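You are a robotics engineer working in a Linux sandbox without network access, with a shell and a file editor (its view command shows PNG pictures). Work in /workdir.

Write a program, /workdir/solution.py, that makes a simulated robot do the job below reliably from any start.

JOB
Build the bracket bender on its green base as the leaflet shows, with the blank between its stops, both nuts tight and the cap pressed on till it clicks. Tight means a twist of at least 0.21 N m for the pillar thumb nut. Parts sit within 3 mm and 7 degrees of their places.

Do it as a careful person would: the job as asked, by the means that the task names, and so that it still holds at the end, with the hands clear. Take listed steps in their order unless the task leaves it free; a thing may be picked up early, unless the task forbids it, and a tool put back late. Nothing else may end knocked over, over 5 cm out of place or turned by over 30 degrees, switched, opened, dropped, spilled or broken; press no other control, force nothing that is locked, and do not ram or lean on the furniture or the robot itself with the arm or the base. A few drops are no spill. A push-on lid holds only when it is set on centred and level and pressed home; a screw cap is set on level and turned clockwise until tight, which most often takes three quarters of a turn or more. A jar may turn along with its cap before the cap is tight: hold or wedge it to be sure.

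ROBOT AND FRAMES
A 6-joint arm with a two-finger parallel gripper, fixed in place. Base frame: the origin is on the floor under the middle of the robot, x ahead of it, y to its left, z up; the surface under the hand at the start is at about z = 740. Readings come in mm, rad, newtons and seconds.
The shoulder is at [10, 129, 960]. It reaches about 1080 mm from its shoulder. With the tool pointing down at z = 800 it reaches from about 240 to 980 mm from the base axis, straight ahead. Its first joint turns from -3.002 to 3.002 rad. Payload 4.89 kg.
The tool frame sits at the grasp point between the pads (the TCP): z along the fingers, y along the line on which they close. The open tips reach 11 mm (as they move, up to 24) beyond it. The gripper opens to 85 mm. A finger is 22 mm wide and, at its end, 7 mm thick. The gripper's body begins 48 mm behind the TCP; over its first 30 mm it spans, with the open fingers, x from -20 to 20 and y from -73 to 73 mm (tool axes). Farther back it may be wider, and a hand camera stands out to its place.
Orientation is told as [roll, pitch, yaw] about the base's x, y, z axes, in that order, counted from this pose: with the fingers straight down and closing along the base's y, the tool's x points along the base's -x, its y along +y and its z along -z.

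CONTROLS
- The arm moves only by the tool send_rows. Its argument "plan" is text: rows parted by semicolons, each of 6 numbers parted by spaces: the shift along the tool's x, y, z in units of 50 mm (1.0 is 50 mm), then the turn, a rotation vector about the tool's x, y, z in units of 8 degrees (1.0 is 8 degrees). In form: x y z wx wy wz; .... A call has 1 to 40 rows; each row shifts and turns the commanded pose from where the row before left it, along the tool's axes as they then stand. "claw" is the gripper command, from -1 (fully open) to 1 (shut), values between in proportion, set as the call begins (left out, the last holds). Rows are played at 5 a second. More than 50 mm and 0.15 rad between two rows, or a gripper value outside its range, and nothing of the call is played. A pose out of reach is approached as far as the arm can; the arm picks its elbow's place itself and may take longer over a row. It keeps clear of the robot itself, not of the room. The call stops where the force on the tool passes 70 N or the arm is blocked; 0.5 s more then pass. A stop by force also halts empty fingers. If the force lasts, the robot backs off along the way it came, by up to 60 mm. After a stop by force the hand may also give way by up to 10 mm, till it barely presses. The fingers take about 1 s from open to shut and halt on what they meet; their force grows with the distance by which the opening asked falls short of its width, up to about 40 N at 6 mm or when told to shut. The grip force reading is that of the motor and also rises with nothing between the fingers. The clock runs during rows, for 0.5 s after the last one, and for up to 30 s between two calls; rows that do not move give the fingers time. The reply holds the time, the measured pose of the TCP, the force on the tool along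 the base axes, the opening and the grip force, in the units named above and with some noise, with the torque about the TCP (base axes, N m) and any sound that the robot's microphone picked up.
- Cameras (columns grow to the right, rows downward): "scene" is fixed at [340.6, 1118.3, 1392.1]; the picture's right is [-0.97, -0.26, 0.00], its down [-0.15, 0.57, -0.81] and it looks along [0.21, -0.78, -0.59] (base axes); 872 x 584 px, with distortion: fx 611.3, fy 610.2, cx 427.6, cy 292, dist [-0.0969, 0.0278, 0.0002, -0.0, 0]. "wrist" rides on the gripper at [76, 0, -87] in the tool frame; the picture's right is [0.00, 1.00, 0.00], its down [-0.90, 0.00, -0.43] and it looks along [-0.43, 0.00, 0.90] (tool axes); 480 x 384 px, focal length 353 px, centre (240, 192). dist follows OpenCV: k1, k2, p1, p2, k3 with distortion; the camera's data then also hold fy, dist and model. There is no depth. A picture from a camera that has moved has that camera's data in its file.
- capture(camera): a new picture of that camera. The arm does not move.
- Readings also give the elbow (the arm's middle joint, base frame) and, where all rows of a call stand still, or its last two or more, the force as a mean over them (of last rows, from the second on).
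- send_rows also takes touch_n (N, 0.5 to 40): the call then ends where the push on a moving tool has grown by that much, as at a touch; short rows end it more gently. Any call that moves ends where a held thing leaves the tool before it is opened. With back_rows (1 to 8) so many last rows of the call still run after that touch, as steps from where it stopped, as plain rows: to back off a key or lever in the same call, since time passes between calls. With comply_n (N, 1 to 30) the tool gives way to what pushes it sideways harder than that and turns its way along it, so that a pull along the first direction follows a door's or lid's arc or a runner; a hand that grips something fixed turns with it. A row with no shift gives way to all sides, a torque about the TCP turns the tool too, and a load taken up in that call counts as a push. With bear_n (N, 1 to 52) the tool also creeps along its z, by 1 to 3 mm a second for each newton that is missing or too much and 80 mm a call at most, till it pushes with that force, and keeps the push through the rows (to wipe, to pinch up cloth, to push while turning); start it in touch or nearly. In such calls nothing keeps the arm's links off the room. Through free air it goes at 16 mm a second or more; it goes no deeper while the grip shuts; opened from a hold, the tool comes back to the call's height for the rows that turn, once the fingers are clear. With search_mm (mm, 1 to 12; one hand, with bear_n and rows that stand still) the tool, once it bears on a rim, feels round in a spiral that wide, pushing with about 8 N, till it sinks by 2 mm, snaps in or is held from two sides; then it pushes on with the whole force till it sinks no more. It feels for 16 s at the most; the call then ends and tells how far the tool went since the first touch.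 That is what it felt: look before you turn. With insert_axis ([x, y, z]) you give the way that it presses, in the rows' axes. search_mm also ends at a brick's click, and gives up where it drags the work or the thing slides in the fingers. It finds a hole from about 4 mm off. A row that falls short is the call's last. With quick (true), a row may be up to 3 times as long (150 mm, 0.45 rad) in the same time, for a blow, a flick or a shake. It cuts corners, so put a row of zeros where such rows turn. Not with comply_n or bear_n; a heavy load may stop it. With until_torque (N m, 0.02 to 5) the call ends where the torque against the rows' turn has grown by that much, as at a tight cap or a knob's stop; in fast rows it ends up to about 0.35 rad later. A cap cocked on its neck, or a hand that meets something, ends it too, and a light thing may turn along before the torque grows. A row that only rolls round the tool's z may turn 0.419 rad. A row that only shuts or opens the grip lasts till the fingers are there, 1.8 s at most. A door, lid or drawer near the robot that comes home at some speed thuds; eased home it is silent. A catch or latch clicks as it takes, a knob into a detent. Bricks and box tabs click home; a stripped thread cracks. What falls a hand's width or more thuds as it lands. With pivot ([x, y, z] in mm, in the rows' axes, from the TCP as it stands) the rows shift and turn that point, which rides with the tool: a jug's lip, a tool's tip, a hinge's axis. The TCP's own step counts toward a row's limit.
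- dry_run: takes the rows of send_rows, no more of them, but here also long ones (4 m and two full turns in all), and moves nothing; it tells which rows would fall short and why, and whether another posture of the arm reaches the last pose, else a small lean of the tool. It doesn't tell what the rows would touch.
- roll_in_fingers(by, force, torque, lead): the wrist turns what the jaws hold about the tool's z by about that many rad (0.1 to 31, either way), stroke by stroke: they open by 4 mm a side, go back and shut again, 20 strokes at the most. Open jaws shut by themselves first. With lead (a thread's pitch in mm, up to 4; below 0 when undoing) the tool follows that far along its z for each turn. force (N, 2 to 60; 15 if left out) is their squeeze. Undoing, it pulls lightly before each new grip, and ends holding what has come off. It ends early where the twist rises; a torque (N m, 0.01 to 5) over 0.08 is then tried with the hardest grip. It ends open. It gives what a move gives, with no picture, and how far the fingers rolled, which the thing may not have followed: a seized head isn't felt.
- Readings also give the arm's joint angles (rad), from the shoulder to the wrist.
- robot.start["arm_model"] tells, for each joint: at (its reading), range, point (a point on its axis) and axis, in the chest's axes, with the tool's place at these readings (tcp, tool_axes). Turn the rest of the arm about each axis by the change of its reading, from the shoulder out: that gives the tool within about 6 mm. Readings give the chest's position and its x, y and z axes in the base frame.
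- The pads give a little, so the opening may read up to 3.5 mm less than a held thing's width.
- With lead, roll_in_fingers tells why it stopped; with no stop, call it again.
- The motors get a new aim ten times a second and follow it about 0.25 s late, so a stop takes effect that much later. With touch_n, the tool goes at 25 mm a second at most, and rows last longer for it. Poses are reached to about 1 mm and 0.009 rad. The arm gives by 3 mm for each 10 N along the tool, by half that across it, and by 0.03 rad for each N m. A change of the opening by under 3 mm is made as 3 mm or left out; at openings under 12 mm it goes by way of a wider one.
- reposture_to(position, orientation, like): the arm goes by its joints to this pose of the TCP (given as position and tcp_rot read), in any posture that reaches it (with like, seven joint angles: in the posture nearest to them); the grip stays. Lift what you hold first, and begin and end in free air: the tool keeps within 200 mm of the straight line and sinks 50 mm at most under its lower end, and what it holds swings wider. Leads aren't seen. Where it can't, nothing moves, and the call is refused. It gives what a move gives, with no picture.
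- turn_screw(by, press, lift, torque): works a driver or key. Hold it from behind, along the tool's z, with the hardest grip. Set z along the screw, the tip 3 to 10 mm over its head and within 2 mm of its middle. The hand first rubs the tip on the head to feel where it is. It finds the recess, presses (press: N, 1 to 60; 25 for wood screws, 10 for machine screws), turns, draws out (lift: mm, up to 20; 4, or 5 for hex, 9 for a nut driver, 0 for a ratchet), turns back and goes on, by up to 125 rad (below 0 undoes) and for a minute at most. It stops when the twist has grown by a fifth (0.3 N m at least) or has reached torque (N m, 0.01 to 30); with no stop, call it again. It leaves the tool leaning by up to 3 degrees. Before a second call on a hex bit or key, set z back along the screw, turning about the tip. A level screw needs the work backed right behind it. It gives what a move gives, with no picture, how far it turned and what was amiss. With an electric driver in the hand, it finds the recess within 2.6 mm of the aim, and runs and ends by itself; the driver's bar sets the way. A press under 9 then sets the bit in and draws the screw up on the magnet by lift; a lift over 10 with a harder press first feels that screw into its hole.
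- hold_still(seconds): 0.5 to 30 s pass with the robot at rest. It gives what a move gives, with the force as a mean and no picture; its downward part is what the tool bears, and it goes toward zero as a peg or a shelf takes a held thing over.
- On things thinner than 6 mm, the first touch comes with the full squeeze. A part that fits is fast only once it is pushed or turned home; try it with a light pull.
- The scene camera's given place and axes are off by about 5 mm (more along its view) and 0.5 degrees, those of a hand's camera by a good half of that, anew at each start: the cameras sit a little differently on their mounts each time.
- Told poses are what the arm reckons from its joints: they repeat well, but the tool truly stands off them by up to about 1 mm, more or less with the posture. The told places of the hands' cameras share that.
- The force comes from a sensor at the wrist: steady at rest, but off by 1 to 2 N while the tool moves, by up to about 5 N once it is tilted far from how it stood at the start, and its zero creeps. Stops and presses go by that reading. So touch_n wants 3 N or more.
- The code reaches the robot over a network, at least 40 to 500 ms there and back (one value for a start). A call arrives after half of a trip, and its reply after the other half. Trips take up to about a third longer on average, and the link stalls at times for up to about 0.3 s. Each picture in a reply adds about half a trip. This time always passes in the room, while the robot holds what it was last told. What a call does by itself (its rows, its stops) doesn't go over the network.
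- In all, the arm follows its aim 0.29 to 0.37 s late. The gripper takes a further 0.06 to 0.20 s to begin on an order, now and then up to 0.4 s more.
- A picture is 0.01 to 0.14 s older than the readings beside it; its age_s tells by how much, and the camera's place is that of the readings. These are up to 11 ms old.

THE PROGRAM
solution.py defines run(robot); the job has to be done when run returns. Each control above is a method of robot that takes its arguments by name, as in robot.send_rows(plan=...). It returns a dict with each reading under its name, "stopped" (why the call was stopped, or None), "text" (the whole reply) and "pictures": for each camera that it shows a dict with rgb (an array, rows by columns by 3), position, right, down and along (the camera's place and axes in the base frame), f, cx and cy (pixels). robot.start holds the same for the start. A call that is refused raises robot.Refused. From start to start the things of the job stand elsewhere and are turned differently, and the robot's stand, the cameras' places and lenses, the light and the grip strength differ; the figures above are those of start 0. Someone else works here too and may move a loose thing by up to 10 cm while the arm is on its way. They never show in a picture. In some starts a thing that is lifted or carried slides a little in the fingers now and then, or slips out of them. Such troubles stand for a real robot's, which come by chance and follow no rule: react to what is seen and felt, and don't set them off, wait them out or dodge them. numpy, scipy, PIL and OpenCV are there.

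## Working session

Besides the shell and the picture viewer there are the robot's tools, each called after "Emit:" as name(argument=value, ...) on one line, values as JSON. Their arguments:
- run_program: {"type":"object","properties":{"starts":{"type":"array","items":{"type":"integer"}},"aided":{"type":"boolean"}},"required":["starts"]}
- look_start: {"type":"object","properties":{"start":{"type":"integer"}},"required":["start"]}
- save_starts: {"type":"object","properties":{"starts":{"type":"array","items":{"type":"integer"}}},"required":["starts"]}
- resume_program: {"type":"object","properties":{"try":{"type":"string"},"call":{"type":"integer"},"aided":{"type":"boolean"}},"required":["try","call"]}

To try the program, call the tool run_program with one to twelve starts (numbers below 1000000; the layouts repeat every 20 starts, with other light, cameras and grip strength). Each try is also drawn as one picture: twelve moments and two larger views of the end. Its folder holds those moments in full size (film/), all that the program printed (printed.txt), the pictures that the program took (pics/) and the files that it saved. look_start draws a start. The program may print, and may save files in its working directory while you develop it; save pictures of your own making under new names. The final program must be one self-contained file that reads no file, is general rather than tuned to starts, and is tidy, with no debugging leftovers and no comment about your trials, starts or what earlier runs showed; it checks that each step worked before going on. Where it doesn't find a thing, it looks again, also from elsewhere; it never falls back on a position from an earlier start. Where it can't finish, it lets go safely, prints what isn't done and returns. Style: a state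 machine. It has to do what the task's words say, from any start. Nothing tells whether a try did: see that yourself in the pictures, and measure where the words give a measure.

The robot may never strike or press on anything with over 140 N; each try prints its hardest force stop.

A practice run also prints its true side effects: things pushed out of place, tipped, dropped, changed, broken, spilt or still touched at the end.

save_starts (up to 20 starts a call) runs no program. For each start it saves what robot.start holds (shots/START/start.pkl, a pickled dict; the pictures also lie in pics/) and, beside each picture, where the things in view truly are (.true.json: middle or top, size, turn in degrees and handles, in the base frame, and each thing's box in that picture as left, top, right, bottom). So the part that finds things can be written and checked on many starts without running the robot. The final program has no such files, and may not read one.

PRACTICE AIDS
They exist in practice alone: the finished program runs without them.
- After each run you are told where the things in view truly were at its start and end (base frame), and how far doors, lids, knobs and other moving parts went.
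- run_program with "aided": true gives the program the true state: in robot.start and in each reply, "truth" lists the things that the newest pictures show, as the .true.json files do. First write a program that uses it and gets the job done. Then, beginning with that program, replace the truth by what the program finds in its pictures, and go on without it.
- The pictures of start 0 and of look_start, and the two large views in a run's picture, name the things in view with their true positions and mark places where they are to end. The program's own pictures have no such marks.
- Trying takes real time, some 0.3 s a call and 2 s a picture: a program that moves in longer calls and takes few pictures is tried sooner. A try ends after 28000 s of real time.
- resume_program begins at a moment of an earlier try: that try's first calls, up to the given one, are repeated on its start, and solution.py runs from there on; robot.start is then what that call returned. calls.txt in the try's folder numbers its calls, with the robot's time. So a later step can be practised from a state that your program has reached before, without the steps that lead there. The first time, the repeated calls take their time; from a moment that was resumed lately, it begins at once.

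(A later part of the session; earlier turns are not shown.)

```bash
cd /workdir; cat src/30_view.py src/40_find.py
```

```text
# ---------------------------------------------------------------- pictures

def camera_pose(picture):
    pose = shift(*picture["position"])
    u, _, vt = np.linalg.svd(np.array([picture["right"], picture["down"], picture["along"]], float).T)
    pose[:3, :3] = u @ vt
    return pose


class View:
    """A picture, with the pose of its camera and the fingers that stand in its way."""

    def __init__(self, picture, tool, width, correction=np.eye(4)):
        self.lens = np.array([[picture["f"], 0, picture["cx"] - 0.5],
                              [0, picture.get("fy", picture["f"]), picture["cy"] - 0.5], [0, 0, 1]])
        self.rgb = np.ascontiguousarray(picture["rgb"])
        if picture.get("dist") is not None:
            self.rgb = cv2.undistort(self.rgb, self.lens, np.array(picture["dist"]))
        self.told = camera_pose(picture)
        self.pose, self.tool = self.told @ correction, tool
        self.screens = [Thing(FINGER, self.tool @ pose) for pose in finger_poses(width)]
        self.size, self.mask = self.rgb.shape[1::-1], np.full(self.rgb.shape[:2], 255, np.uint8)

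    @property
    def eye(self):
        return self.pose[:3, 3]

    def project(self, points):
        local = (points - self.eye) @ self.pose[:3, :3] @ self.lens.T
        return local[..., :2] / np.maximum(local[..., 2:], 1.0)

    def covers(self, point, radius):
        """Whether some of the ground within this radius of a point may be in the picture."""
        margin = radius * self.lens[0, 0] / np.linalg.norm(point - self.eye)
        return (abs(self.project(point) - self.lens[:2, 2]) < self.lens[:2, 2] + 0.5 * margin).all()

    def shows(self, points, others=()):
        """Which of the points lie in the picture with nothing in front of them."""
        pixels = self.project(points)
        seen = ((pixels >= 2) & (pixels <= np.array(self.size) - 3)).all(-1)
        if not seen.any():
            return seen
        middle = points[seen].mean(0)
        size = np.linalg.norm(points[seen] - middle, axis=1).max()
        ray = self.eye - middle
        for other in itertools.chain(self.screens, others):
            offset = other.middle - middle
            off_ray = np.linalg.norm(offset - ray * np.clip(offset @ ray / (ray @ ray), 0, 1))
            if off_ray < size + other.shape.size and seen.any():
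                back = inverse(other.pose)
                seen[seen] = ~other.shape.hides(carry(back, points[seen]), carry(back, self.eye))
        return seen

    def sample(self, image, pixels):
        pixels = np.float32(pixels).reshape(len(pixels), -1, 2)
        return cv2.remap(image, pixels, None, cv2.INTER_LINEAR, borderMode=cv2.BORDER_REPLICATE)

    def laid_flat(self, image, corner, step, count, z, border=cv2.BORDER_CONSTANT):
        """An image of this view, laid on a square of the level plane at height z."""
        plane = self.lens @ self.pose[:3, :3].T @ np.c_[np.eye(3)[:, :2] * step, [*corner, z] - self.eye]
        return cv2.warpPerspective(image, plane, (count, count), flags=cv2.INTER_LINEAR | cv2.WARP_INVERSE_MAP,
                                   borderMode=border)

    def edges_of(self, thing, others=()):
        """The middles of the visible edge strokes of a thing, and their halves in the picture."""
        points, halves = thing.shape.edges(carry(inverse(thing.pose), self.eye))
        points, halves = carry(thing.pose, points), halves @ thing.pose[:3, :3].T
        seen = self.shows(points, others)
        return points[seen], self.project((points + halves)[seen]) - self.project(points[seen])

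    def slopes(self, points, normals, reach):
        """Offsets along each point's normal (px, in halves), and how steeply the colour changes there."""
        offsets = np.arange(-np.ceil(reach) - 1.25, np.ceil(reach) + 1.3, 0.5)
        pixels = self.project(points)[:, None] + offsets[:, None] * normals[:, None]
        along = 0.7 * across(normals)[:, None]
        colour = sum(self.sample(self.rgb, pixels + k * along).astype(np.float32) for k in (-1, 0, 1))
        colour = np.log(colour / 3 + 30)
        return offsets[:-3] + 0.75, np.linalg.norm(colour[:, 3:] - colour[:, :-3], axis=2)

    def find_edges(self, points, normals, reach):
        """How far along each normal the picture's edge lies (px), and how strong it is."""
        offsets, slope = self.slopes(points, normals, reach)
        before, here, after = slope[:, :-2], slope[:, 1:-1], slope[:, 2:]
        peak = (here > before) & (here >= after)
        where = offsets[1:-1] + 0.25 * (before - after) / np.minimum(before - 2 * here + after, -1e-6) * peak
        merit = peak * here / (here + 0.15) * np.exp(-(where / reach) ** 2) * (abs(where) <= reach)
        rows, best = np.arange(len(points)), merit.argmax(1)
        return where[rows, best], here[rows, best] * (merit[rows, best] > 0)

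    def levers(self, points, normals, about):
        """How each edge point moves along its normal (px) per shift and per turn about a point."""
        here = self.project(points)
        pull = np.stack([((self.project(points + 0.05 * e) - here) * normals).sum(1) for e in np.eye(3)], 1) / 0.05
        return np.hstack([pull, np.cross(points - about, pull)])

    def blot(self, thing, rim):
        """Masks the pixels that a thing made of prisms covers."""
        for solid in thing.shape.solids:
            corners = carry(thing.pose, np.vstack([solid.foot, solid.top]))
            outline = cv2.convexHull(np.int32(self.project(corners).clip(-9e3, 9e3)))
            cv2.fillConvexPoly(self.mask, outline, 0)
            cv2.polylines(self.mask, [outline], True, 0, rim)

    def explain(self, things, known):
        """Masks the pixels that the fingers, the edges of these things and the faces of large ones account for."""
        for finger in self.screens:
            self.blot(finger, 9)
        for thing in things:
            points, halves = self.edges_of(thing, [other for other in known if other is not thing])
            strokes = self.project(points)[:, None] + halves[:, None] * [[-1], [1]]
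            cv2.polylines(self.mask, list(np.int32(strokes * 16)), False, 0, 3, shift=4)
            if thing.kind in (LEAFLET, DIE, BLANK, PLATE):
                self.blot(thing, 9 if thing.kind is LEAFLET else 1)


def across(vectors):
    return unit(vectors[:, ::-1] * [1, -1])


# ---------------------------------------------------------------- finding things

RESTING = (20, 20, 0.7, 0.004, 0.004, 0.5)
LEANING = (9, 9, 9, 0.3, 0.3, 0.3)


def slide(thing, views, spans, others=(), axes=np.eye(3)):
    """The thing at the best of a grid of shifts along and turns about the axes, each within its span."""
    frame = np.kron(np.eye(2), axes)
    steps = np.array(list(itertools.product(*(np.linspace(-s, s, 17 if s else 1) for s in spans)))) @ frame.T
    total = np.zeros(len(steps))
    for view in views:
        points, halves = view.edges_of(thing, others)
        points, normals = points[::1 + len(points) // 200], across(halves)[::1 + len(points) // 200]
        if len(points) > 3:
            moves = np.float32(view.levers(points, normals, thing.middle) @ steps.T)
            reach = min(abs(moves).max(), 60) + 1
            offsets, slope = view.slopes(points, normals, reach)
            merit = cv2.dilate(slope / (slope + 0.15), np.ones((1, 1 + 2 * int(reach / 8))))
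            merit -= merit.mean(1, keepdims=True)
            columns = np.clip(np.rint((moves - offsets[0]) * 2).astype(int), 0, len(offsets) - 1)
            total += np.take_along_axis(merit, columns, 1).sum(0)
    return thing.at(nudged(thing.pose, steps[total.argmax()], thing.middle)) if total.any() else thing


def fit(thing, views, others=(), slack=RESTING, reaches=(4, 2.5, 1.5, 1.2), axes=np.eye(3)):
    """The thing, shifted and turned till its edges lie on those in the pictures.

    slack: how freely it may shift along and turn about the axes.
    """
    frame = np.kron(np.eye(2), axes)
    stiffness, moved = frame @ np.diag(np.array(slack) ** -2.0) @ frame.T, np.zeros(6)
    for reach in reaches:
        normal, pull = stiffness.copy(), -stiffness @ moved
        for view in views:
            points, halves = view.edges_of(thing, others)
            if len(points) > 3:
                miss, strength = view.find_edges(points, across(halves), reach)
                weight = strength ** 2 / (strength ** 2 + 0.08 ** 2) / (1 + (miss / (0.25 + reach / 4)) ** 2)
                levers = view.levers(points, across(halves), thing.middle)
                normal += levers.T @ (levers * weight[:, None])
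                pull += levers.T @ (miss * weight)
        step = np.linalg.solve(normal, pull)
        thing, moved = thing.at(nudged(thing.pose, step, thing.middle)), moved + step
    return thing


def support(thing, views, others=(), fresh=False):
    """The share of a thing's visible edges that the pictures confirm; if fresh, with edges of nothing else."""
    hits, count = 0.0, 0.0
    for view in views:
        points, halves = view.edges_of(thing, others)
        if len(points):
            miss, strength = view.find_edges(points, across(halves), 1.6)
            counts = view.sample(view.mask, view.project(points))[:, 0] / 255 if fresh else np.ones(len(points))
            hits += counts @ (strength ** 2 / (strength ** 2 + 0.06 ** 2) * np.exp(-(miss / 1.1) ** 2))
            count += 0.75 * counts.sum() + 0.25 * len(view.edges_of(thing)[0] if fresh else points)
    return hits / max(count, 0.6 * len(thing.shape.points))


def has_colour(thing, views, others=()):
    """Whether the pictures show the thing's own colour on it, or on its top, which mirrors nothing but the light."""
    skin = carry(thing.pose, thing.shape.skin)
    for points in (skin, skin[thing.distance(skin + UP) > 0.7]):
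        points, samples = points[::1 + len(points) // 100], []
        for view in views:
            seen = points[view.shows(points, [thing, *others])]
            if len(seen):
                samples.extend(np.log(view.sample(view.rgb, view.project(seen))[:, 0] + 8.0))
        if samples and thing.kind.colour in colour_names(*np.median([rgb - rgb[1] for rgb in samples], 0)[::2]):
            return True
    return False


def colour_names(red, blue):
    """What a colour may be called, given the logarithms of its red and blue over its green."""
    if red > 0.45:
        return ["red"]
    if red > 0 and -blue - 1.5 * red > 0.16:
        return ["brass"]
    return [name for name, most in (("steel", 0.6), ("dark", 0.3)) if red > -0.2 and red - blue < most]


def verdict(part, views, others, fresh=False):
    """How well the pictures bear a part out, from 0 to 1."""
    return support(part, views, others, fresh) if has_colour(part, views, others) else 0.0


def trued(part):
    """The part, set exactly upright or level if it nearly is."""
    slant = lean(part.pose)
    error = round(slant / (np.pi / 2)) * np.pi / 2 - slant
    axis = unit(np.cross(UP, part.pose[:3, 2]))
    return part.at(nudged(part.pose, np.r_[0, 0, 0, axis * error], part.middle)) if abs(error) < 0.03 else part


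def settle(part, views, others, fresh=False):
    """A part fitted to the pictures, level or else leaning on something, and the verdict on it."""
    views = [view for view in views if view.covers(part.middle, part.shape.size)]
    part = fit(part, views, others, reaches=(3, 2, 1.5, 1.2))
    score = verdict(part, views, others, fresh)
    span = min(7, 0.25 * part.shape.size)
    for slack in (RESTING, LEANING)[:len(views)]:
        if 0.15 < score < 0.6:
            if slack is RESTING:
                other = fit(slide(part, views, (span, span, 0, 0, 0, 0.15), others), views, others)
            else:
                other = fit(part, views, others, slack, np.geomspace(1.4 * span, 1.2, 8))
            if verdict(other, views, others, fresh) > score + (0.04 if slack is RESTING else 0.08):
                part, score = other, verdict(other, views, others, fresh)
    return trued(part), score


class Relief:
    """The unexplained edges of some pictures, laid on level planes round a place."""

    def __init__(self, views, centre, radius, step):
        self.views, self.step = views, step
        self.corner, self.count = np.array(centre[:2]) - radius, int(2 * radius / step)
        self.layers = {}

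    def layer(self, level):
        """The mean edge direction at a level, as the cosine and the sine of twice its angle."""
        if level not in self.layers:
            total, weight = np.zeros((2, self.count, self.count), np.float32), 0.4
            for view in self.views:
                square = self.corner, self.step, self.count, level * 3 * self.step
                fresh = view.laid_flat(view.mask, *square) / np.float32(255)
                if fresh.any():
                    flat = cv2.log(np.float32(view.laid_flat(view.rgb, *square, cv2.BORDER_REPLICATE)) + 30)
                    dx, dy = cv2.Sobel(flat, -1, 1, 0, scale=0.25), cv2.Sobel(flat, -1, 0, 1, scale=0.25)
                    cos, sin = (cv2.transform(v, np.ones((1, 3))) for v in (dy * dy - dx * dx, -2 * dx * dy))
                    total += np.array([cos, sin]) * (fresh / (cv2.magnitude(cos, sin) + 0.1 ** 2))
                    weight = weight + fresh
            self.layers[level] = [cv2.GaussianBlur(part / weight, (0, 0), 0.7) for part in total]
        return self.layers[level]

    def scores(self, thing):
        """How well the thing, which stands at the origin, would match at each place."""
        points, halves = thing.shape.edges(carry(inverse(thing.pose), [0.0, 0.0, 1e5]))
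        points, halves = carry(thing.pose, points), halves @ thing.pose[:3, :3].T
        length = np.cumsum(np.linalg.norm(halves[:, :2], axis=1))
        level = np.searchsorted(length, spread(0, length[-1], max(length[-1] / 70, self.step)))
        total = np.zeros((self.count, self.count), np.float32)
        for (x, y, z), (tx, ty, _) in zip(points[level] / self.step, halves[level]):
            x, y, angle = round(x), round(y), 2 * np.arctan2(ty, tx)
            source = np.s_[max(y, 0):self.count + min(y, 0), max(x, 0):self.count + min(x, 0)]
            target = total[max(-y, 0):self.count + min(-y, 0), max(-x, 0):self.count + min(-x, 0)]
            for part, share in zip(self.layer(round(z / 3)), (np.cos(angle), np.sin(angle))):
                cv2.scaleAdd(part[source], share / len(level), target, target)
        return total

    def peaks(self, things):
        """The places that suit one of these things, which stand at the origin; the best first."""
        best, which = np.zeros((self.count, self.count), np.float32), np.zeros((self.count, self.count), int)
        for number, thing in enumerate(things):
            scores = self.scores(thing)
            which[scores > best] = number
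            best = np.maximum(best, scores)
        rows, columns = np.nonzero((best > 0.1) & (best == cv2.dilate(best, np.ones((7, 7)))))
        for index in np.argsort(-best[rows, columns])[:25]:
            thing = things[which[rows[index], columns[index]]]
            yield thing.at(shift(*self.corner + self.step * np.array([columns[index], rows[index]])) @ thing.pose)


def laid(kind, slant, floor, rolls):
    """The thing over the origin, resting on a floor at this lean, after each of these turns about its axis."""
    for roll in rolls:
        thing = kind.at(turn(y=slant) @ turn(z=roll))
        x, y, _ = thing.middle
        yield thing.at(shift(-x, -y, floor - thing.hull[:, 2].min()) @ thing.pose)


def resting(kind, slant, floor, step, rolls):
    """The thing over the origin in each way that it can rest at this lean on this floor."""
    flat = abs(np.sin(slant)) < 0.1
    yaws = spread(0, kind.period if flat else 2 * np.pi, min(0.27, 3.2 * step / kind.shape.size))
    rolls = np.arange(rolls) * np.pi / rolls if kind.period and not flat else [0.0]
    return [thing.at(turn(z=yaw) @ thing.pose) for thing in laid(kind, slant, floor, rolls) for yaw in yaws]


def patches(kind, views, centre, radius, count):
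    """The places where a patch of the base's green or of a board's wood colour has that thing's outline."""
    step, z = 5.0, TABLE_Z - kind.shape.low[2]
    corner, size = np.array(centre[:2]) - radius, int(2 * radius / step)
    coloured = np.zeros((size, size), np.float32)
    for view in views:
        logs = np.log(np.float32(view.rgb) + 8)
        logs -= logs[..., 1:2]
        red, _, blue = cv2.split(logs - np.median(logs[::4, ::4], (0, 1)))
        tone = np.minimum(-red / 0.1, -blue / 0.04) if kind is BASE else np.minimum((red - blue) / 0.15, 20 * red + 2)
        coloured = np.maximum(coloured, view.laid_flat(np.clip(tone - 1, 0, 1), corner, step, size, z))
    coloured = cv2.morphologyEx(coloured, cv2.MORPH_CLOSE, cv2.getStructuringElement(cv2.MORPH_ELLIPSE, (15, 15)))
    x, y = np.meshgrid(*[step * np.arange(-40, 41)] * 2)
    yaws, scores = spread(0, np.pi, 0.06), []
    for yaw in yaws:
        far = kind.shape.solids[0].distance(carry(turn(z=-yaw), np.stack([x, y, 0 * x], -1)))
        inside, rim = far <= 0, (far > 0) & (far < 25)
        scores.append(cv2.filter2D(coloured, -1, np.float32(inside / inside.sum() - rim / rim.sum()),
                                   borderType=cv2.BORDER_CONSTANT))
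    best, found = np.max(scores, 0), []
    while len(found) < count and best.max() > 0.3:
        row, column = np.unravel_index(best.argmax(), best.shape)
        yaw = yaws[np.argmax([score[row, column] for score in scores])]
        found.append(kind.at(shift(*(corner + step * np.array([column, row])), z) @ turn(z=yaw)))
        cv2.circle(best, (int(column), int(row)), int(230 / step), 0, -1)
    return found


def calibrate(views, base):
    """The error in the camera's told pose and the base's true pose, from views of the base; or None."""
    seen = []
    for view in views:
        guess = fit(slide(base, [view], (10, 10, 0, 0, 0, 0.03)), [view], slack=(20, 20, 20, 0.05, 0.05, 0.1))
        if support(guess, [view]) > 0.45:
            points = view.edges_of(guess)[0][::3]
            seen.append((view, carry(inverse(guess.pose), points), view.project(points)))
    if len(seen) < len(views) - 2:
        return None

    def unpack(x):
        return shift(*x[:3]) @ turn(*x[3:6]), nudged(base.pose, x[6:], base.pose[:3, 3])

    def misses(x):
        correction, pose = unpack(x)
        found = [x / [3, 3, 3, 0.008, 0.008, 0.008, 20, 20, 3, 0.002, 0.002, 0.1]]
        for view, points, pixels in seen:
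            view.pose = view.told @ correction
            found.append(0.3 * (view.project(carry(pose, points)) - pixels).ravel())
        return np.concatenate(found)

    result = least_squares(misses, np.zeros(12), loss="soft_l1", x_scale="jac")
    log("cal rms", np.sqrt(np.mean(result.fun[12:] ** 2)) / 0.3, result.x[:3], np.degrees(result.x[3:6]), len(seen))  # dev
    correction, pose = unpack(result.x)
    for view in views:
        view.pose = view.told @ correction
    return correction, base.at(pose)


def pads_offset(views):
    """Where the open fingers stand in the told tool frame, from pictures of them before various things; or None."""
    view = copy.copy(views[0])
    view.rgb, view.screens = np.uint8(np.mean([each.rgb for each in views], 0)), []
    axes = view.tool[:3, :3]
    pads = slide(Thing(OPEN_PADS, view.tool), [view], (4, 4, 4, 0, 0, 0), axes=axes)
    pads = fit(pads, [view], slack=(5, 5, 5, 1e-4, 1e-4, 0.005), reaches=(3, 2, 1.5, 1.2), axes=axes)
    log("  pads", dp(view.tool, pads.pose), support(pads, [view]))  # dev
    return inverse(view.tool) @ pads.pose if support(pads, [view]) > 0.45 else None


def best_board(seed, view, kinds):
    """The board that a patch of wood most likely is, judged by its own edges and by those of its largest part."""
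    tried = []
    for kind, quarter in itertools.product(kinds, range(4)):
        guess = kind.at(seed.pose @ turn(z=quarter * np.pi / 2))
        guess = fit(slide(guess, [view], (20, 20, 0, 0, 0, 0.08)), [view], reaches=(3, 2, 1.5))
        part = HOMES[kind][0][0].at(guess.pose @ shift(*HOMES[kind][0][1:]))
        tried.append((support(guess, [view], [part]) + 0.7 * support(part, [view], [guess]), guess))
    return max(tried, key=lambda pair: pair[0])
```

```bash
cd /workdir; cat src/50_arm.py src/60_bench.py src/70_grips.py
```

```text
# ---------------------------------------------------------------- the arm

GIVE = 0.33  # how far the arm gives for each newton


class Trouble(Exception):
    """A step that did not work."""


class Arm:
    """Moves the tool from pose to pose, and knows which poses it can take."""

    def __init__(self, robot):
        self.robot, self.reply = robot, robot.start
        self.shoulder = np.add(robot.start["chest position"], robot.start["arm_model"]["point"][0])
        self.offset = np.eye(4)  # from the told tool frame to the one between the pads
        self.aim = self.pose  # where the rows so far have sent the tool

    @property
    def pose(self):
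        pose = shift(*self.reply["position"])
        pose[:3, :3] = Rotation.from_euler("xyz", self.reply["tcp_rot"]).as_matrix()
        return pose @ DOWN @ self.offset

    @property
    def width(self):
        return self.reply["width"]

    def posture(self, pose):
        """For a pose of the tool: the arm's bearing, its stretch, the wrist's roll and the wrist's corners."""
        wrist = carry(pose, [0, 0, -242])
        x, y, _ = wrist - self.shoulder
        bearing = np.arctan2(y, x) - np.arcsin(min(1, 134 / np.hypot(x, y)))
        side = np.array([-np.sin(bearing), np.cos(bearing), 0])
        forward = unit(np.cross(pose[:3, 2], side))
        corners = np.array([wrist, wrist - 100 * forward, wrist - 100 * forward - 134 * side])
        roll = np.arctan2(forward @ pose[:3, 1], -forward @ pose[:3, 0])
        return bearing, np.linalg.norm(corners[2] - self.shoulder), roll, corners

    def reaches(self, pose):
        _, stretch, roll, corners = self.posture(pose)
        return 260 < stretch < 808 and abs(roll) < 2.85 and np.hypot(*(corners[0] - self.shoulder)[:2]) > 270

    def between(self, start, goal):
        """The poses on the way to a goal; the hand rolls the way that the wrist's range allows."""
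        ends = []
        for pose in (start, goal):
            swing = unit(np.cross(pose[:3, 2], UP)) * lean(pose @ DOWN)
            yaw, bearing = heading(turn(*-swing) @ pose @ DOWN), self.posture(pose)[0]
            ends.append(np.r_[pose[:3, 3], swing, bearing + wrap(yaw - bearing)])
        change = ends[1] - ends[0]
        angle = np.linalg.norm(change[3:6]) + abs(change[6])
        count = int(max(np.linalg.norm(change[:3]) / 40, angle / 0.14)) + 1
        return [shift(*q[:3]) @ turn(*q[3:6]) @ turn(z=q[6]) @ DOWN for q in np.linspace(*ends, count + 1)[1:]]

    def rows(self, poses):
        told = [pose @ inverse(self.offset) for pose in [self.aim, *poses]]
        steps = [inverse(a) @ b for a, b in zip(told, told[1:])]
        return ";".join(" ".join(f"{v:.5f}" for v in [*step[:3, 3] / 50, *rotvec(step) / np.radians(8)])
                        for step in steps)

    def route(self, goals):
        poses = [self.aim]
        for goal in goals:
            poses += self.between(poses[-1], goal)
        return poses[1:]

    def can(self, *goals):
        """Whether a dry run takes the tool down to each of these poses in turn."""
        poses = self.route([shift(z=up) @ goal for goal in goals for up in (120, 0, 120)])
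        reply = self.robot.dry_run(plan=self.rows(poses[::-(1 + len(poses) // 40)][::-1]))
        log("  dry", reply["text"][:150]) if "would fall short" in reply else 0  # dev
        return "would fall short" not in reply

    def call(self, control, **arguments):
        """Calls a control; tells why it stopped, or None."""
        self.reply = getattr(self.robot, control)(**arguments)
        self.aim = self.pose
        return self.reply["stopped"]

    def play(self, poses, **options):
        """Sends the rows that lead through these poses; tells why the arm stopped early, or None."""
        for first in range(0, len(poses), 40):
            piece = poses[first:first + 40]
            if self.call("send_rows", plan=self.rows(piece), **options):
                break
            if self.miss(piece[-1]) < 12:
                self.aim = piece[-1]
        return self.reply["stopped"]

    def miss(self, pose):
        """How far the tool is from a pose, its turn counted at the hand's length."""
        error = inverse(self.pose) @ pose
        return max(np.linalg.norm(error[:3, 3]), 150 * np.linalg.norm(rotvec(error)))

    def go(self, *goals, width=None, exact=True):
        """Moves through free air. An exact move ends with a step long enough for the motors to take up its aim."""
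        poses = self.route(goals) + ([shift(z=5) @ goals[-1] @ turn(z=0.04)] + [goals[-1]] * 4 if exact else [])
        stopped = self.play(poses, **({} if width is None else claw(width)))
        if stopped or self.miss(goals[-1]) > 7:
            self.aim = self.pose
            raise Trouble(f"the arm did not arrive ({(stopped or 'out of reach').split(';')[0]})")

    def creep(self, goal, force, step=1.2, way=UP):
        """Comes to a pose along an axis in short rows; tells whether a touch of this force ended the move."""
        length = way @ (self.aim - goal)[:3, 3]
        rests = np.linspace(length, 0, 1 + max(1, int(abs(length) / step)))[1:]
        touched = bool(self.play([shift(*rest * way) @ goal for rest in rests], touch_n=force))
        if touched:
            self.aim = shift(*way * (way @ (self.pose - goal)[:3, 3])) @ goal
        return touched

    def bear(self, force, seconds=1, **options):
        """Pushes straight down with this force, then eases off where the tool got to; tells what was heard."""
        self.call("send_rows", plan=self.rows([self.aim] * 5 * seconds), bear_n=force,
                  insert_axis=list(-self.aim[2, :3]), **options)
        log("  bear", self.reply["ft_force"], {k: v for k, v in self.reply.items() if k in ("heard", "stopped", "the tool went since the first touch")})  # dev
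        heard, here = self.reply.get("heard", ""), self.pose
        self.aim = shift(*-GIVE * np.array(self.reply["ft_force"])) @ here
        self.play([here])
        return heard

    def set_width(self, width):
        self.play([self.aim], **claw(width))


def claw(width):
    return {"claw": float(np.clip(1 - width / 42.5, -1, 1))}


# ---------------------------------------------------------------- the bench

@functools.cache
def hand_points(width):
    """Points on the hand in the tool frame, and the room that each of them is to be given."""
    points = np.vstack([carry(pose, FINGER.hull) for pose in finger_poses(width)] + [PALM.hull])
    back = tip_reach(width) - points[:, 2]
    cell = np.select([back < 25, back < 70], [2.5, 6.0], 11.0)[:, None]
    kept = np.unique(np.c_[np.round(points / cell), cell], axis=0, return_index=True)[1]
    return points[kept], np.clip(0.06 * (back[kept] - 15), 0, 8)


class Bench:
    """What stands on the table, as far as the cameras have shown it, and how the hand gets about in it."""

    def __init__(self, arm):
        self.arm, self.correction, self.table = arm, np.eye(4), TABLE_Z
        self.base, self.leaflet, self.boards, self.loose, self.built = None, None, [], [], []
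        self.load = None  # the part in the hand, with its pose in the tool frame

    def things(self, *without):
        every = [self.base, self.leaflet, *self.boards, *self.loose, *self.built]
        return [thing for thing in every if thing is not None and thing not in without]

    def carried(self):
        """The part in the hand, where it is now."""
        return self.load.at(self.arm.pose @ self.load.pose)

    def backward(self):
        """The level heading that leads from the robot's side of the base to the leaflet's."""
        x, y, _ = self.base.middle - self.arm.shoulder
        along = self.boards[0].middle - self.boards[1].middle
        return np.arctan2(y, x) + wrap(np.arctan2(along[0], -along[1]) - np.arctan2(y, x), np.pi)

    def allows(self, tool):
        """Whether the arm reaches this pose with its wrist clear of the things and of the room round them."""
        if not self.arm.reaches(tool):
            return False
        corners = self.arm.posture(tool)[3]
        spanned = np.vstack([self.arm.shoulder, *(thing.hull[::7] for thing in self.things())])
        outline = cv2.convexHull(np.float32(spanned[:, :2]))
        return (corners[:, 2].min() > self.table + 130
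                and all(cv2.pointPolygonTest(outline, (x, y), True) > -150 for x, y, _ in corners)
                and (self.leaflet is None or self.leaflet.distance(corners).min() > 80))

    def room(self, tool, width, *without):
        """The least gap between the hand and the things, counted up to 10 mm."""
        points, wanted = hand_points(round(width))
        points = carry(tool, points)
        gap = min(10.0, (points[:, 2] - self.table - wanted).min())
        for thing in self.things(*without):
            if thing.near(tool[:3, 3], 230):
                local = carry(inverse(thing.pose), points)
                close = ((local > thing.shape.low - 25) & (local < thing.shape.high + 25)).all(1)
                if close.any():
                    gap = min(gap, (thing.shape.distance(local[close]) - wanted[close]).min()
                              - (6 if thing.kind is LEAFLET else 0))
        return gap

    def stations(self, start, goal, width):
        """The two poses over a start and a goal between which the hand and its load pass over everything."""
        hanging = 30 if self.load is None else 30 + self.load.shape.size
        for height in self.table + 18 + PILLAR_TOP + 15 + hanging * (1 if self.load is None else 0.9) + np.arange(0, 260, 40):
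            ends = [shift(z=max(0, height - pose[2, 3])) @ pose for pose in (start, goal)]
            if all(self.room(pose, width) > 4 for pose in self.arm.between(*ends)):
                break
        return ends

    def travel(self, goal, width=None):
        """Takes the tool to a pose over the top of the things; the fingers take a new opening on the way."""
        start, end = self.stations(self.arm.aim, goal, max(self.arm.width, width or 0))
        if width is not None and start[2, 3] > self.arm.aim[2, 3] + 5:
            self.arm.go(start, exact=False)
        self.arm.go(start, end, goal, width=width)

    def picture(self, camera="wrist"):
        picture = self.arm.robot.capture(camera=camera)["pictures"][camera]
        self.arm.aim = self.arm.pose
        return View(picture, self.arm.pose, self.arm.width, self.correction if camera == "wrist" else np.eye(4))

    def look(self, point, distance, yaw=None, swing=(0, 0)):
        """A picture of a point from about this far; the hand leans or turns more where it has to."""
        outward = unit(np.append((point - self.arm.shoulder)[:2], 0))
        yaws = ([] if yaw is None else [yaw]) + [np.arctan2(outward[1], outward[0])]
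        for further, extra, yaw in itertools.product((0, 40, 80, 140), (0, 0.25, 0.5, 0.75), yaws):
            tool = turn(*np.cross(outward, UP) * extra) @ turn(*swing) @ turn(z=yaw) @ DOWN
            tool = shift(*point - carry(tool, EYE + (distance + further) * GAZE)) @ tool
            if self.allows(tool) and self.room(tool, 85) > 9 and self.room(shift(z=-15) @ tool, 85) > 0:
                self.travel(tool, width=85)
                return self.picture()
        raise Trouble("there is no place to look from")

    def may_rest(self, part):
        """Whether a part could be there: on something, and neither in nor under anything."""
        near = [thing for thing in self.things() if thing.near(part.middle, part.shape.size + 20)]
        under = part.hull - 3 * UP
        over = np.append(part.middle[:2], part.hull[:, 2].max()) + np.outer(np.arange(20), UP)
        return (part.sunk_in(near) < 0.12
                and all(thing.distance(over).min() > 0 for thing in near if thing in self.loose)
                and (under[:, 2].min() < self.table or any(thing.distance(under).min() < 1 for thing in near)))

    def accept(self, guesses, missing, views, least):
        """Takes the best of some (part, verdict) pairs for the missing kinds as loose parts."""
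        for part, score in sorted(guesses, key=lambda guess: -guess[1]):
            wanted = least - (0.12 if part.shape.size > LARGE else 0)
            if (score > wanted and part.kind in missing and self.may_rest(part)
                    and verdict(part, views, self.things(), True) > wanted):
                log("  found", ps(part), score)  # dev
                self.loose.append(part)
                missing.remove(part.kind)
                for view in views:
                    view.explain([part], self.things())

    def search(self, missing, expected, views, centre, radius, least):
        """Looks in these pictures for parts of the missing kinds, first where they are expected, then all round.

        Parts with a verdict over the least become loose parts. Returns the doubtful ones, the likeliest first.
        """
        views = [view for view in views if view.covers(centre, radius)]
        for view in views:
            view.explain(self.things(), self.things())
        guesses = [settle(part, views, self.things(), True) for part in expected if part.kind in missing]
        self.accept(guesses, missing, views, least)
        floors = [0, BOARD_TOP] + ([-BASE.shape.low[2]] if self.base.near(centre, 100) else [])
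        for step, rolls in ((1.0, 2), (1.7, 6)):
            relief = Relief(views, centre, radius, step)
            for kind, floor in itertools.product(dict.fromkeys(missing), floors):
                for slant in kind.rests if step == 1 or kind.shape.size > 15 else ():
                    peaks = relief.peaks(resting(kind, slant, self.table + floor, step, rolls))
                    likely = (part for part in peaks if self.may_rest(part) and has_colour(part, views))
                    guesses += [settle(part, views, self.things(), True) for part in itertools.islice(likely, 3)]
            self.accept(guesses, missing, views, least)
        log("  doubtful", [(round(float(s), 2), ps(g)) for g, s in sorted(guesses, key=lambda p: -p[1]) if g.kind in missing and self.may_rest(g)][:4]) if missing else 0  # dev
        return [part for part, score in sorted(guesses, key=lambda guess: -guess[1])
                if score > 0.25 and verdict(part, views, self.things(), True) > 0.25]

    def scan(self, centre, needed, expected=(), twist=0.0):
        """Takes pictures round a place to find the needed parts, with a closer look at doubtful ones."""
        yaw = self.backward() + twist
        frame = shift(*centre[:2], self.table + 10) @ turn(z=yaw)
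        views = [self.look(carry(frame, [x, y, 0]), 290, yaw)
                 for x, y in ((-130, -75), (-40, -75), (50, -75), (50, 75), (-40, 75), (-130, 75))]
        expected = list(expected)
        for board in self.boards:
            if apart(board.pose, frame) < 150:
                level = board.at(shift(*board.pose[:2, 3], self.table) @ turn(z=heading(board.pose)))
                board.pose = fit(slide(level, views, (8, 8, 0, 0, 0, 0.03), self.loose), views, self.loose).pose
                log("  board", ps(board), support(board, views, self.loose))  # dev
                expected += [kind.at(board.pose @ shift(*home)) for kind, *home in HOMES[board.kind]]
        for part in list(self.loose):
            if apart(part.pose, frame) < 150 and settle(part, views, self.things(part))[1] < 0.3:
                log("  gone", ps(part))  # dev
                self.loose.remove(part)
        [keep("scan", v, self.things()) for v in views]  # dev
        missing = list((collections.Counter(needed) - collections.Counter(p.kind for p in self.loose)).elements())
        visited = []
        for part in self.search(missing, expected, views, frame[:3, 3], 240, 0.56):
            if (part.kind in missing and len(visited) < 2 + 2 * len(missing) and self.may_rest(part)
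                    and all(apart(part.pose, pose) > 20 for pose in visited)):
                visited.append(part.pose)
                close = [self.look(part.middle, 185, yaw + side) for side in (-0.9, 0.9)]
                log(" close look at", ps(part))  # dev
                [keep("close", v, self.things() + [part]) for v in close]  # dev
                self.search(missing, [part], close, part.middle, 60, 0.5)

# ---------------------------------------------------------------- grips

Step = collections.namedtuple("Step", "kind on x z entry")
"""A part's place: along the thing that locates it, and over the base's top; entry: the height at which it is guided."""

STEPS = [Step(kind, on, side * x, z, entry) for kind, on, x, z, entry in (
    (DOWEL, BASE, DOWEL_X, -12, 0), (DIE, BASE, 0, 0, 18), (STOP, DIE, STOP_X, 12, 24), (BLANK, DIE, 0, 24, 39),
    (SEAT, BASE, PILLAR_X, 0, 90), (SPRING, BASE, PILLAR_X, 4.9, 90), (PLATE, BASE, 0, 49.5, 90),
    (BUSH, BASE, PILLAR_X, 49.5, 90), (PUNCH, PLATE, 0, 28.5, 61.5), (WASHER, BASE, PILLAR_X, 70, 90),
    (NUT, BASE, PILLAR_X, 73.6, 90), (CAP, PUNCH, 0, 70.8, 82.5)) for side in (BOTH if x else [0])]

Grip = collections.namedtuple("Grip", "tool width opening room")
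GAP = 0.8  # the least room for a finger


def spins(kind):
    return np.arange(0, 2 * np.pi - 0.01, kind.period or np.pi / 12)


def between_pads(frame, tool, width):
    """The heights on a part's axis that lie between the pads."""
    heights = np.arange(-40, 90, 0.25)
    x, _, z = carry(inverse(tool) @ frame, np.outer(heights, UP)).T
    return heights[(abs(x) < 11) & (z < tip_reach(width)) & (z > tip_reach(width) - 37)]


def holds(kind, frame, tool, width):
    """Whether enough of a part lies between the pads."""
    low, high = max(kind.band[0], 0), kind.band[1]
    heights = between_pads(frame, tool, width)
    return 0.25 * ((heights >= low) & (heights <= high)).sum() >= min(4.5, 0.45 * (high - low))


def raw_grips(part, tilt):
    """Tool poses that hold a part near its top, at this angle to its axis; each with its frame and width."""
    kind, floor = part.kind, part.hull[:, 2].min()
    ends = [np.eye(4)] + ([shift(z=kind.height) @ turn(y=np.pi)] if kind in EITHER_WAY_UP else [])
    for pose in (part.pose @ end for end in ends):
        if kind.period:
            sides = [(k * np.pi / 2, kind.widths[k % 2]) for k in range(4) if k % 2 < len(kind.widths)]
        else:
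            sides = [(np.arctan2(pose[2, 1], pose[2, 0]) + spin, kind.widths[0]) for spin in spins(kind)]
        for (spin, width), offset in itertools.product(sides, kind.offsets):
            frame = pose @ turn(z=spin) @ shift(x=offset)
            tool = (frame @ shift(z=np.mean(kind.band)) @ turn(y=tilt) @ DOWN
                    @ shift(z=min(8, width / 2) - tip_reach(width)))
            if lean(tool @ DOWN) > 1.1 or abs(tool[2, 1]) > 0.65:
                continue
            if abs(frame[2, 2]) < 0.7:
                corners = carry(tool, [[x, y * (width / 2 + 10), tip_reach(width)] for x in (-11, 11) for y in BOTH])
                tool = shift(z=max(0, floor + GAP - corners[:, 2].min())) @ tool
            heights = between_pads(frame, tool, width)
            if len(heights):
                start = max(kind.band[0], kind.band[1] - np.ptp(heights))
                yield shift(*frame[:3, 2] * (start - heights[0])) @ tool, frame, width, pose if kind.period else frame


class Planner:
    """Chooses how to take a part and how to put it down."""

    def __init__(self, bench):
        self.bench, self.arm = bench, bench.arm

    def merit(self, tool, room):
        return min(room, 4) - 0.4 * abs(self.arm.posture(tool)[2]) - 8 * abs(tool[2, 1])

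    def grips(self, part, tilt):
        """The grips at this angle to a part's axis for which there is room, the best first; each with its load."""
        found = []
        for tool, frame, width, pose in raw_grips(part, tilt):
            if not self.bench.allows(tool):
                continue
            for opening in np.minimum(width + np.array([14, 9, 5]), 85):
                lifted = tool
                for _ in range(3):
                    room = min(self.bench.room(lifted, w, part) for w in (width, opening))
                    if room < GAP - 0.05:
                        lifted = shift(z=GAP - room) @ lifted
                above = [lifted @ shift(z=-back) for back in (12, 30, 60)]
                if (room >= GAP - 0.05 and holds(part.kind, frame, lifted, width) and self.bench.allows(above[-1])
                        and all(self.bench.room(pose, opening, part) > GAP for pose in above)):
                    room = self.bench.room(above[0], opening, part) + min(room, 2)
                    merit = self.merit(lifted, room) + 0.2 * (opening - width) - 0.5 * (lifted - tool)[2, 3]
                    found.append((merit, Grip(lifted, width, opening, room), part.at(inverse(lifted) @ pose)))
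                    break
        return [pair[1:] for pair in sorted(found, key=lambda entry: -entry[0])]

    def landing(self, load, width, goals, spare=0.0):
        """The best tool pose that puts a load on one of the goals, and how far above that the hand has to stop."""
        found = []
        for goal in goals:
            tool = goal @ inverse(load.pose)
            if lean(tool @ DOWN) > 1.1 or not self.bench.allows(tool) or not self.bench.allows(shift(z=110) @ tool):
                continue
            short = 0.0
            while short <= spare:
                room = min(self.bench.room(shift(z=short) @ tool, w) for w in (width, width + 7))
                if room >= 0.45:
                    above = min(self.bench.room(shift(z=short + up) @ tool, width + 7) for up in (10, 25, 50, 100))
                    if above >= 0.45:
                        found.append((self.merit(tool, room + above) - short, tool, short))
                    break
                short += max(0.5, 0.5 - room)
        return max(found, key=lambda entry: entry[0])[1:] if found else None

    def places(self, step):
        """The poses in which a step's part is in its place."""
        base = self.bench.base.pose
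        guide = next((thing.pose for thing in self.bench.built if thing.kind is step.on), base)
        x, y, _ = carry(inverse(base) @ guide, [step.x, 0, 0])
        place = base @ shift(x, y, step.z) @ turn(z=wrap(heading(guide) - heading(base), np.pi))
        return [place @ turn(z=spin) for spin in spins(step.kind)]

    def fitting(self, load, width, step):
        """The landing that puts a load in its place; the hand may let go early where the part is guided."""
        return self.landing(load, width, self.places(step), min(step.entry - step.z - 5, 28))

    def parking(self, load, width, slant):
        """The landing that puts a load on free table in front of the base, resting at this lean."""
        frame = shift(*self.bench.base.middle[:2], self.bench.table) @ turn(z=self.bench.backward())
        spots = [carry(frame, [-x, y, 0]) for x in (190, 230) for y in (0, -60, 60, -120, 120)]
        for spot in sorted(spots, key=lambda p: -min(90, *(thing.distance(p + 5 * UP) for thing in self.bench.things()))):
            rests = [shift(*spot[:2]) @ turn(z=yaw) @ rest.pose for yaw in np.arange(0, 6.2, np.pi / 6)
                     for rest in laid(load.kind, slant, self.bench.table, np.arange(4) * np.pi / 2)]
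            landing = self.landing(load, width, [rest for rest in rests if abs((rest @ inverse(load.pose))[2, 1]) < 0.05])
            if landing:
                return landing

    def plan(self, part, step, direct=True):
        """A grip and its load, and the lean at which the part is to be parked first, or None if it needn't be."""
        choices = [(None, tilt) for tilt in (TILTS if part.kind in FITTED_ASLANT else [0]) if direct]
        choices += [(0.0, tilt) for tilt in TILTS]
        choices += [(slant, tilt) for slant in part.kind.rests if 1 < slant < 2 for tilt in slant + SWINGS]
        for slant, tilt in choices:
            for grip, load in itertools.chain(*(self.grips(part, side * tilt)[:4] for side in (BOTH if tilt else [0]))):
                landing = self.fitting(load, grip.width, step) if slant is None else self.parking(load, grip.width, slant)
                if landing and (not tilt or self.arm.can(grip.tool, landing[0])):
                    log("  plan", ps(part), "tilt", np.degrees(tilt), "slant", slant, "open", grip.opening, "room", grip.room, "lean", np.degrees(lean(grip.tool @ DOWN)), "short", landing[1], "load", load.pose[:3, 3])  # dev
                    return grip, load, slant
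        raise Trouble(f"there is no room to grip the {part.kind.name}")


TILTS = np.radians([0, 15, 25, 35, 45, 55])
SWINGS = np.radians([0, -15, 15, -30, 30, 45])
EITHER_WAY_UP = (DOWEL, SEAT, SPRING, WASHER)
FITTED_ASLANT = (DOWEL, STOP, SPRING)
```

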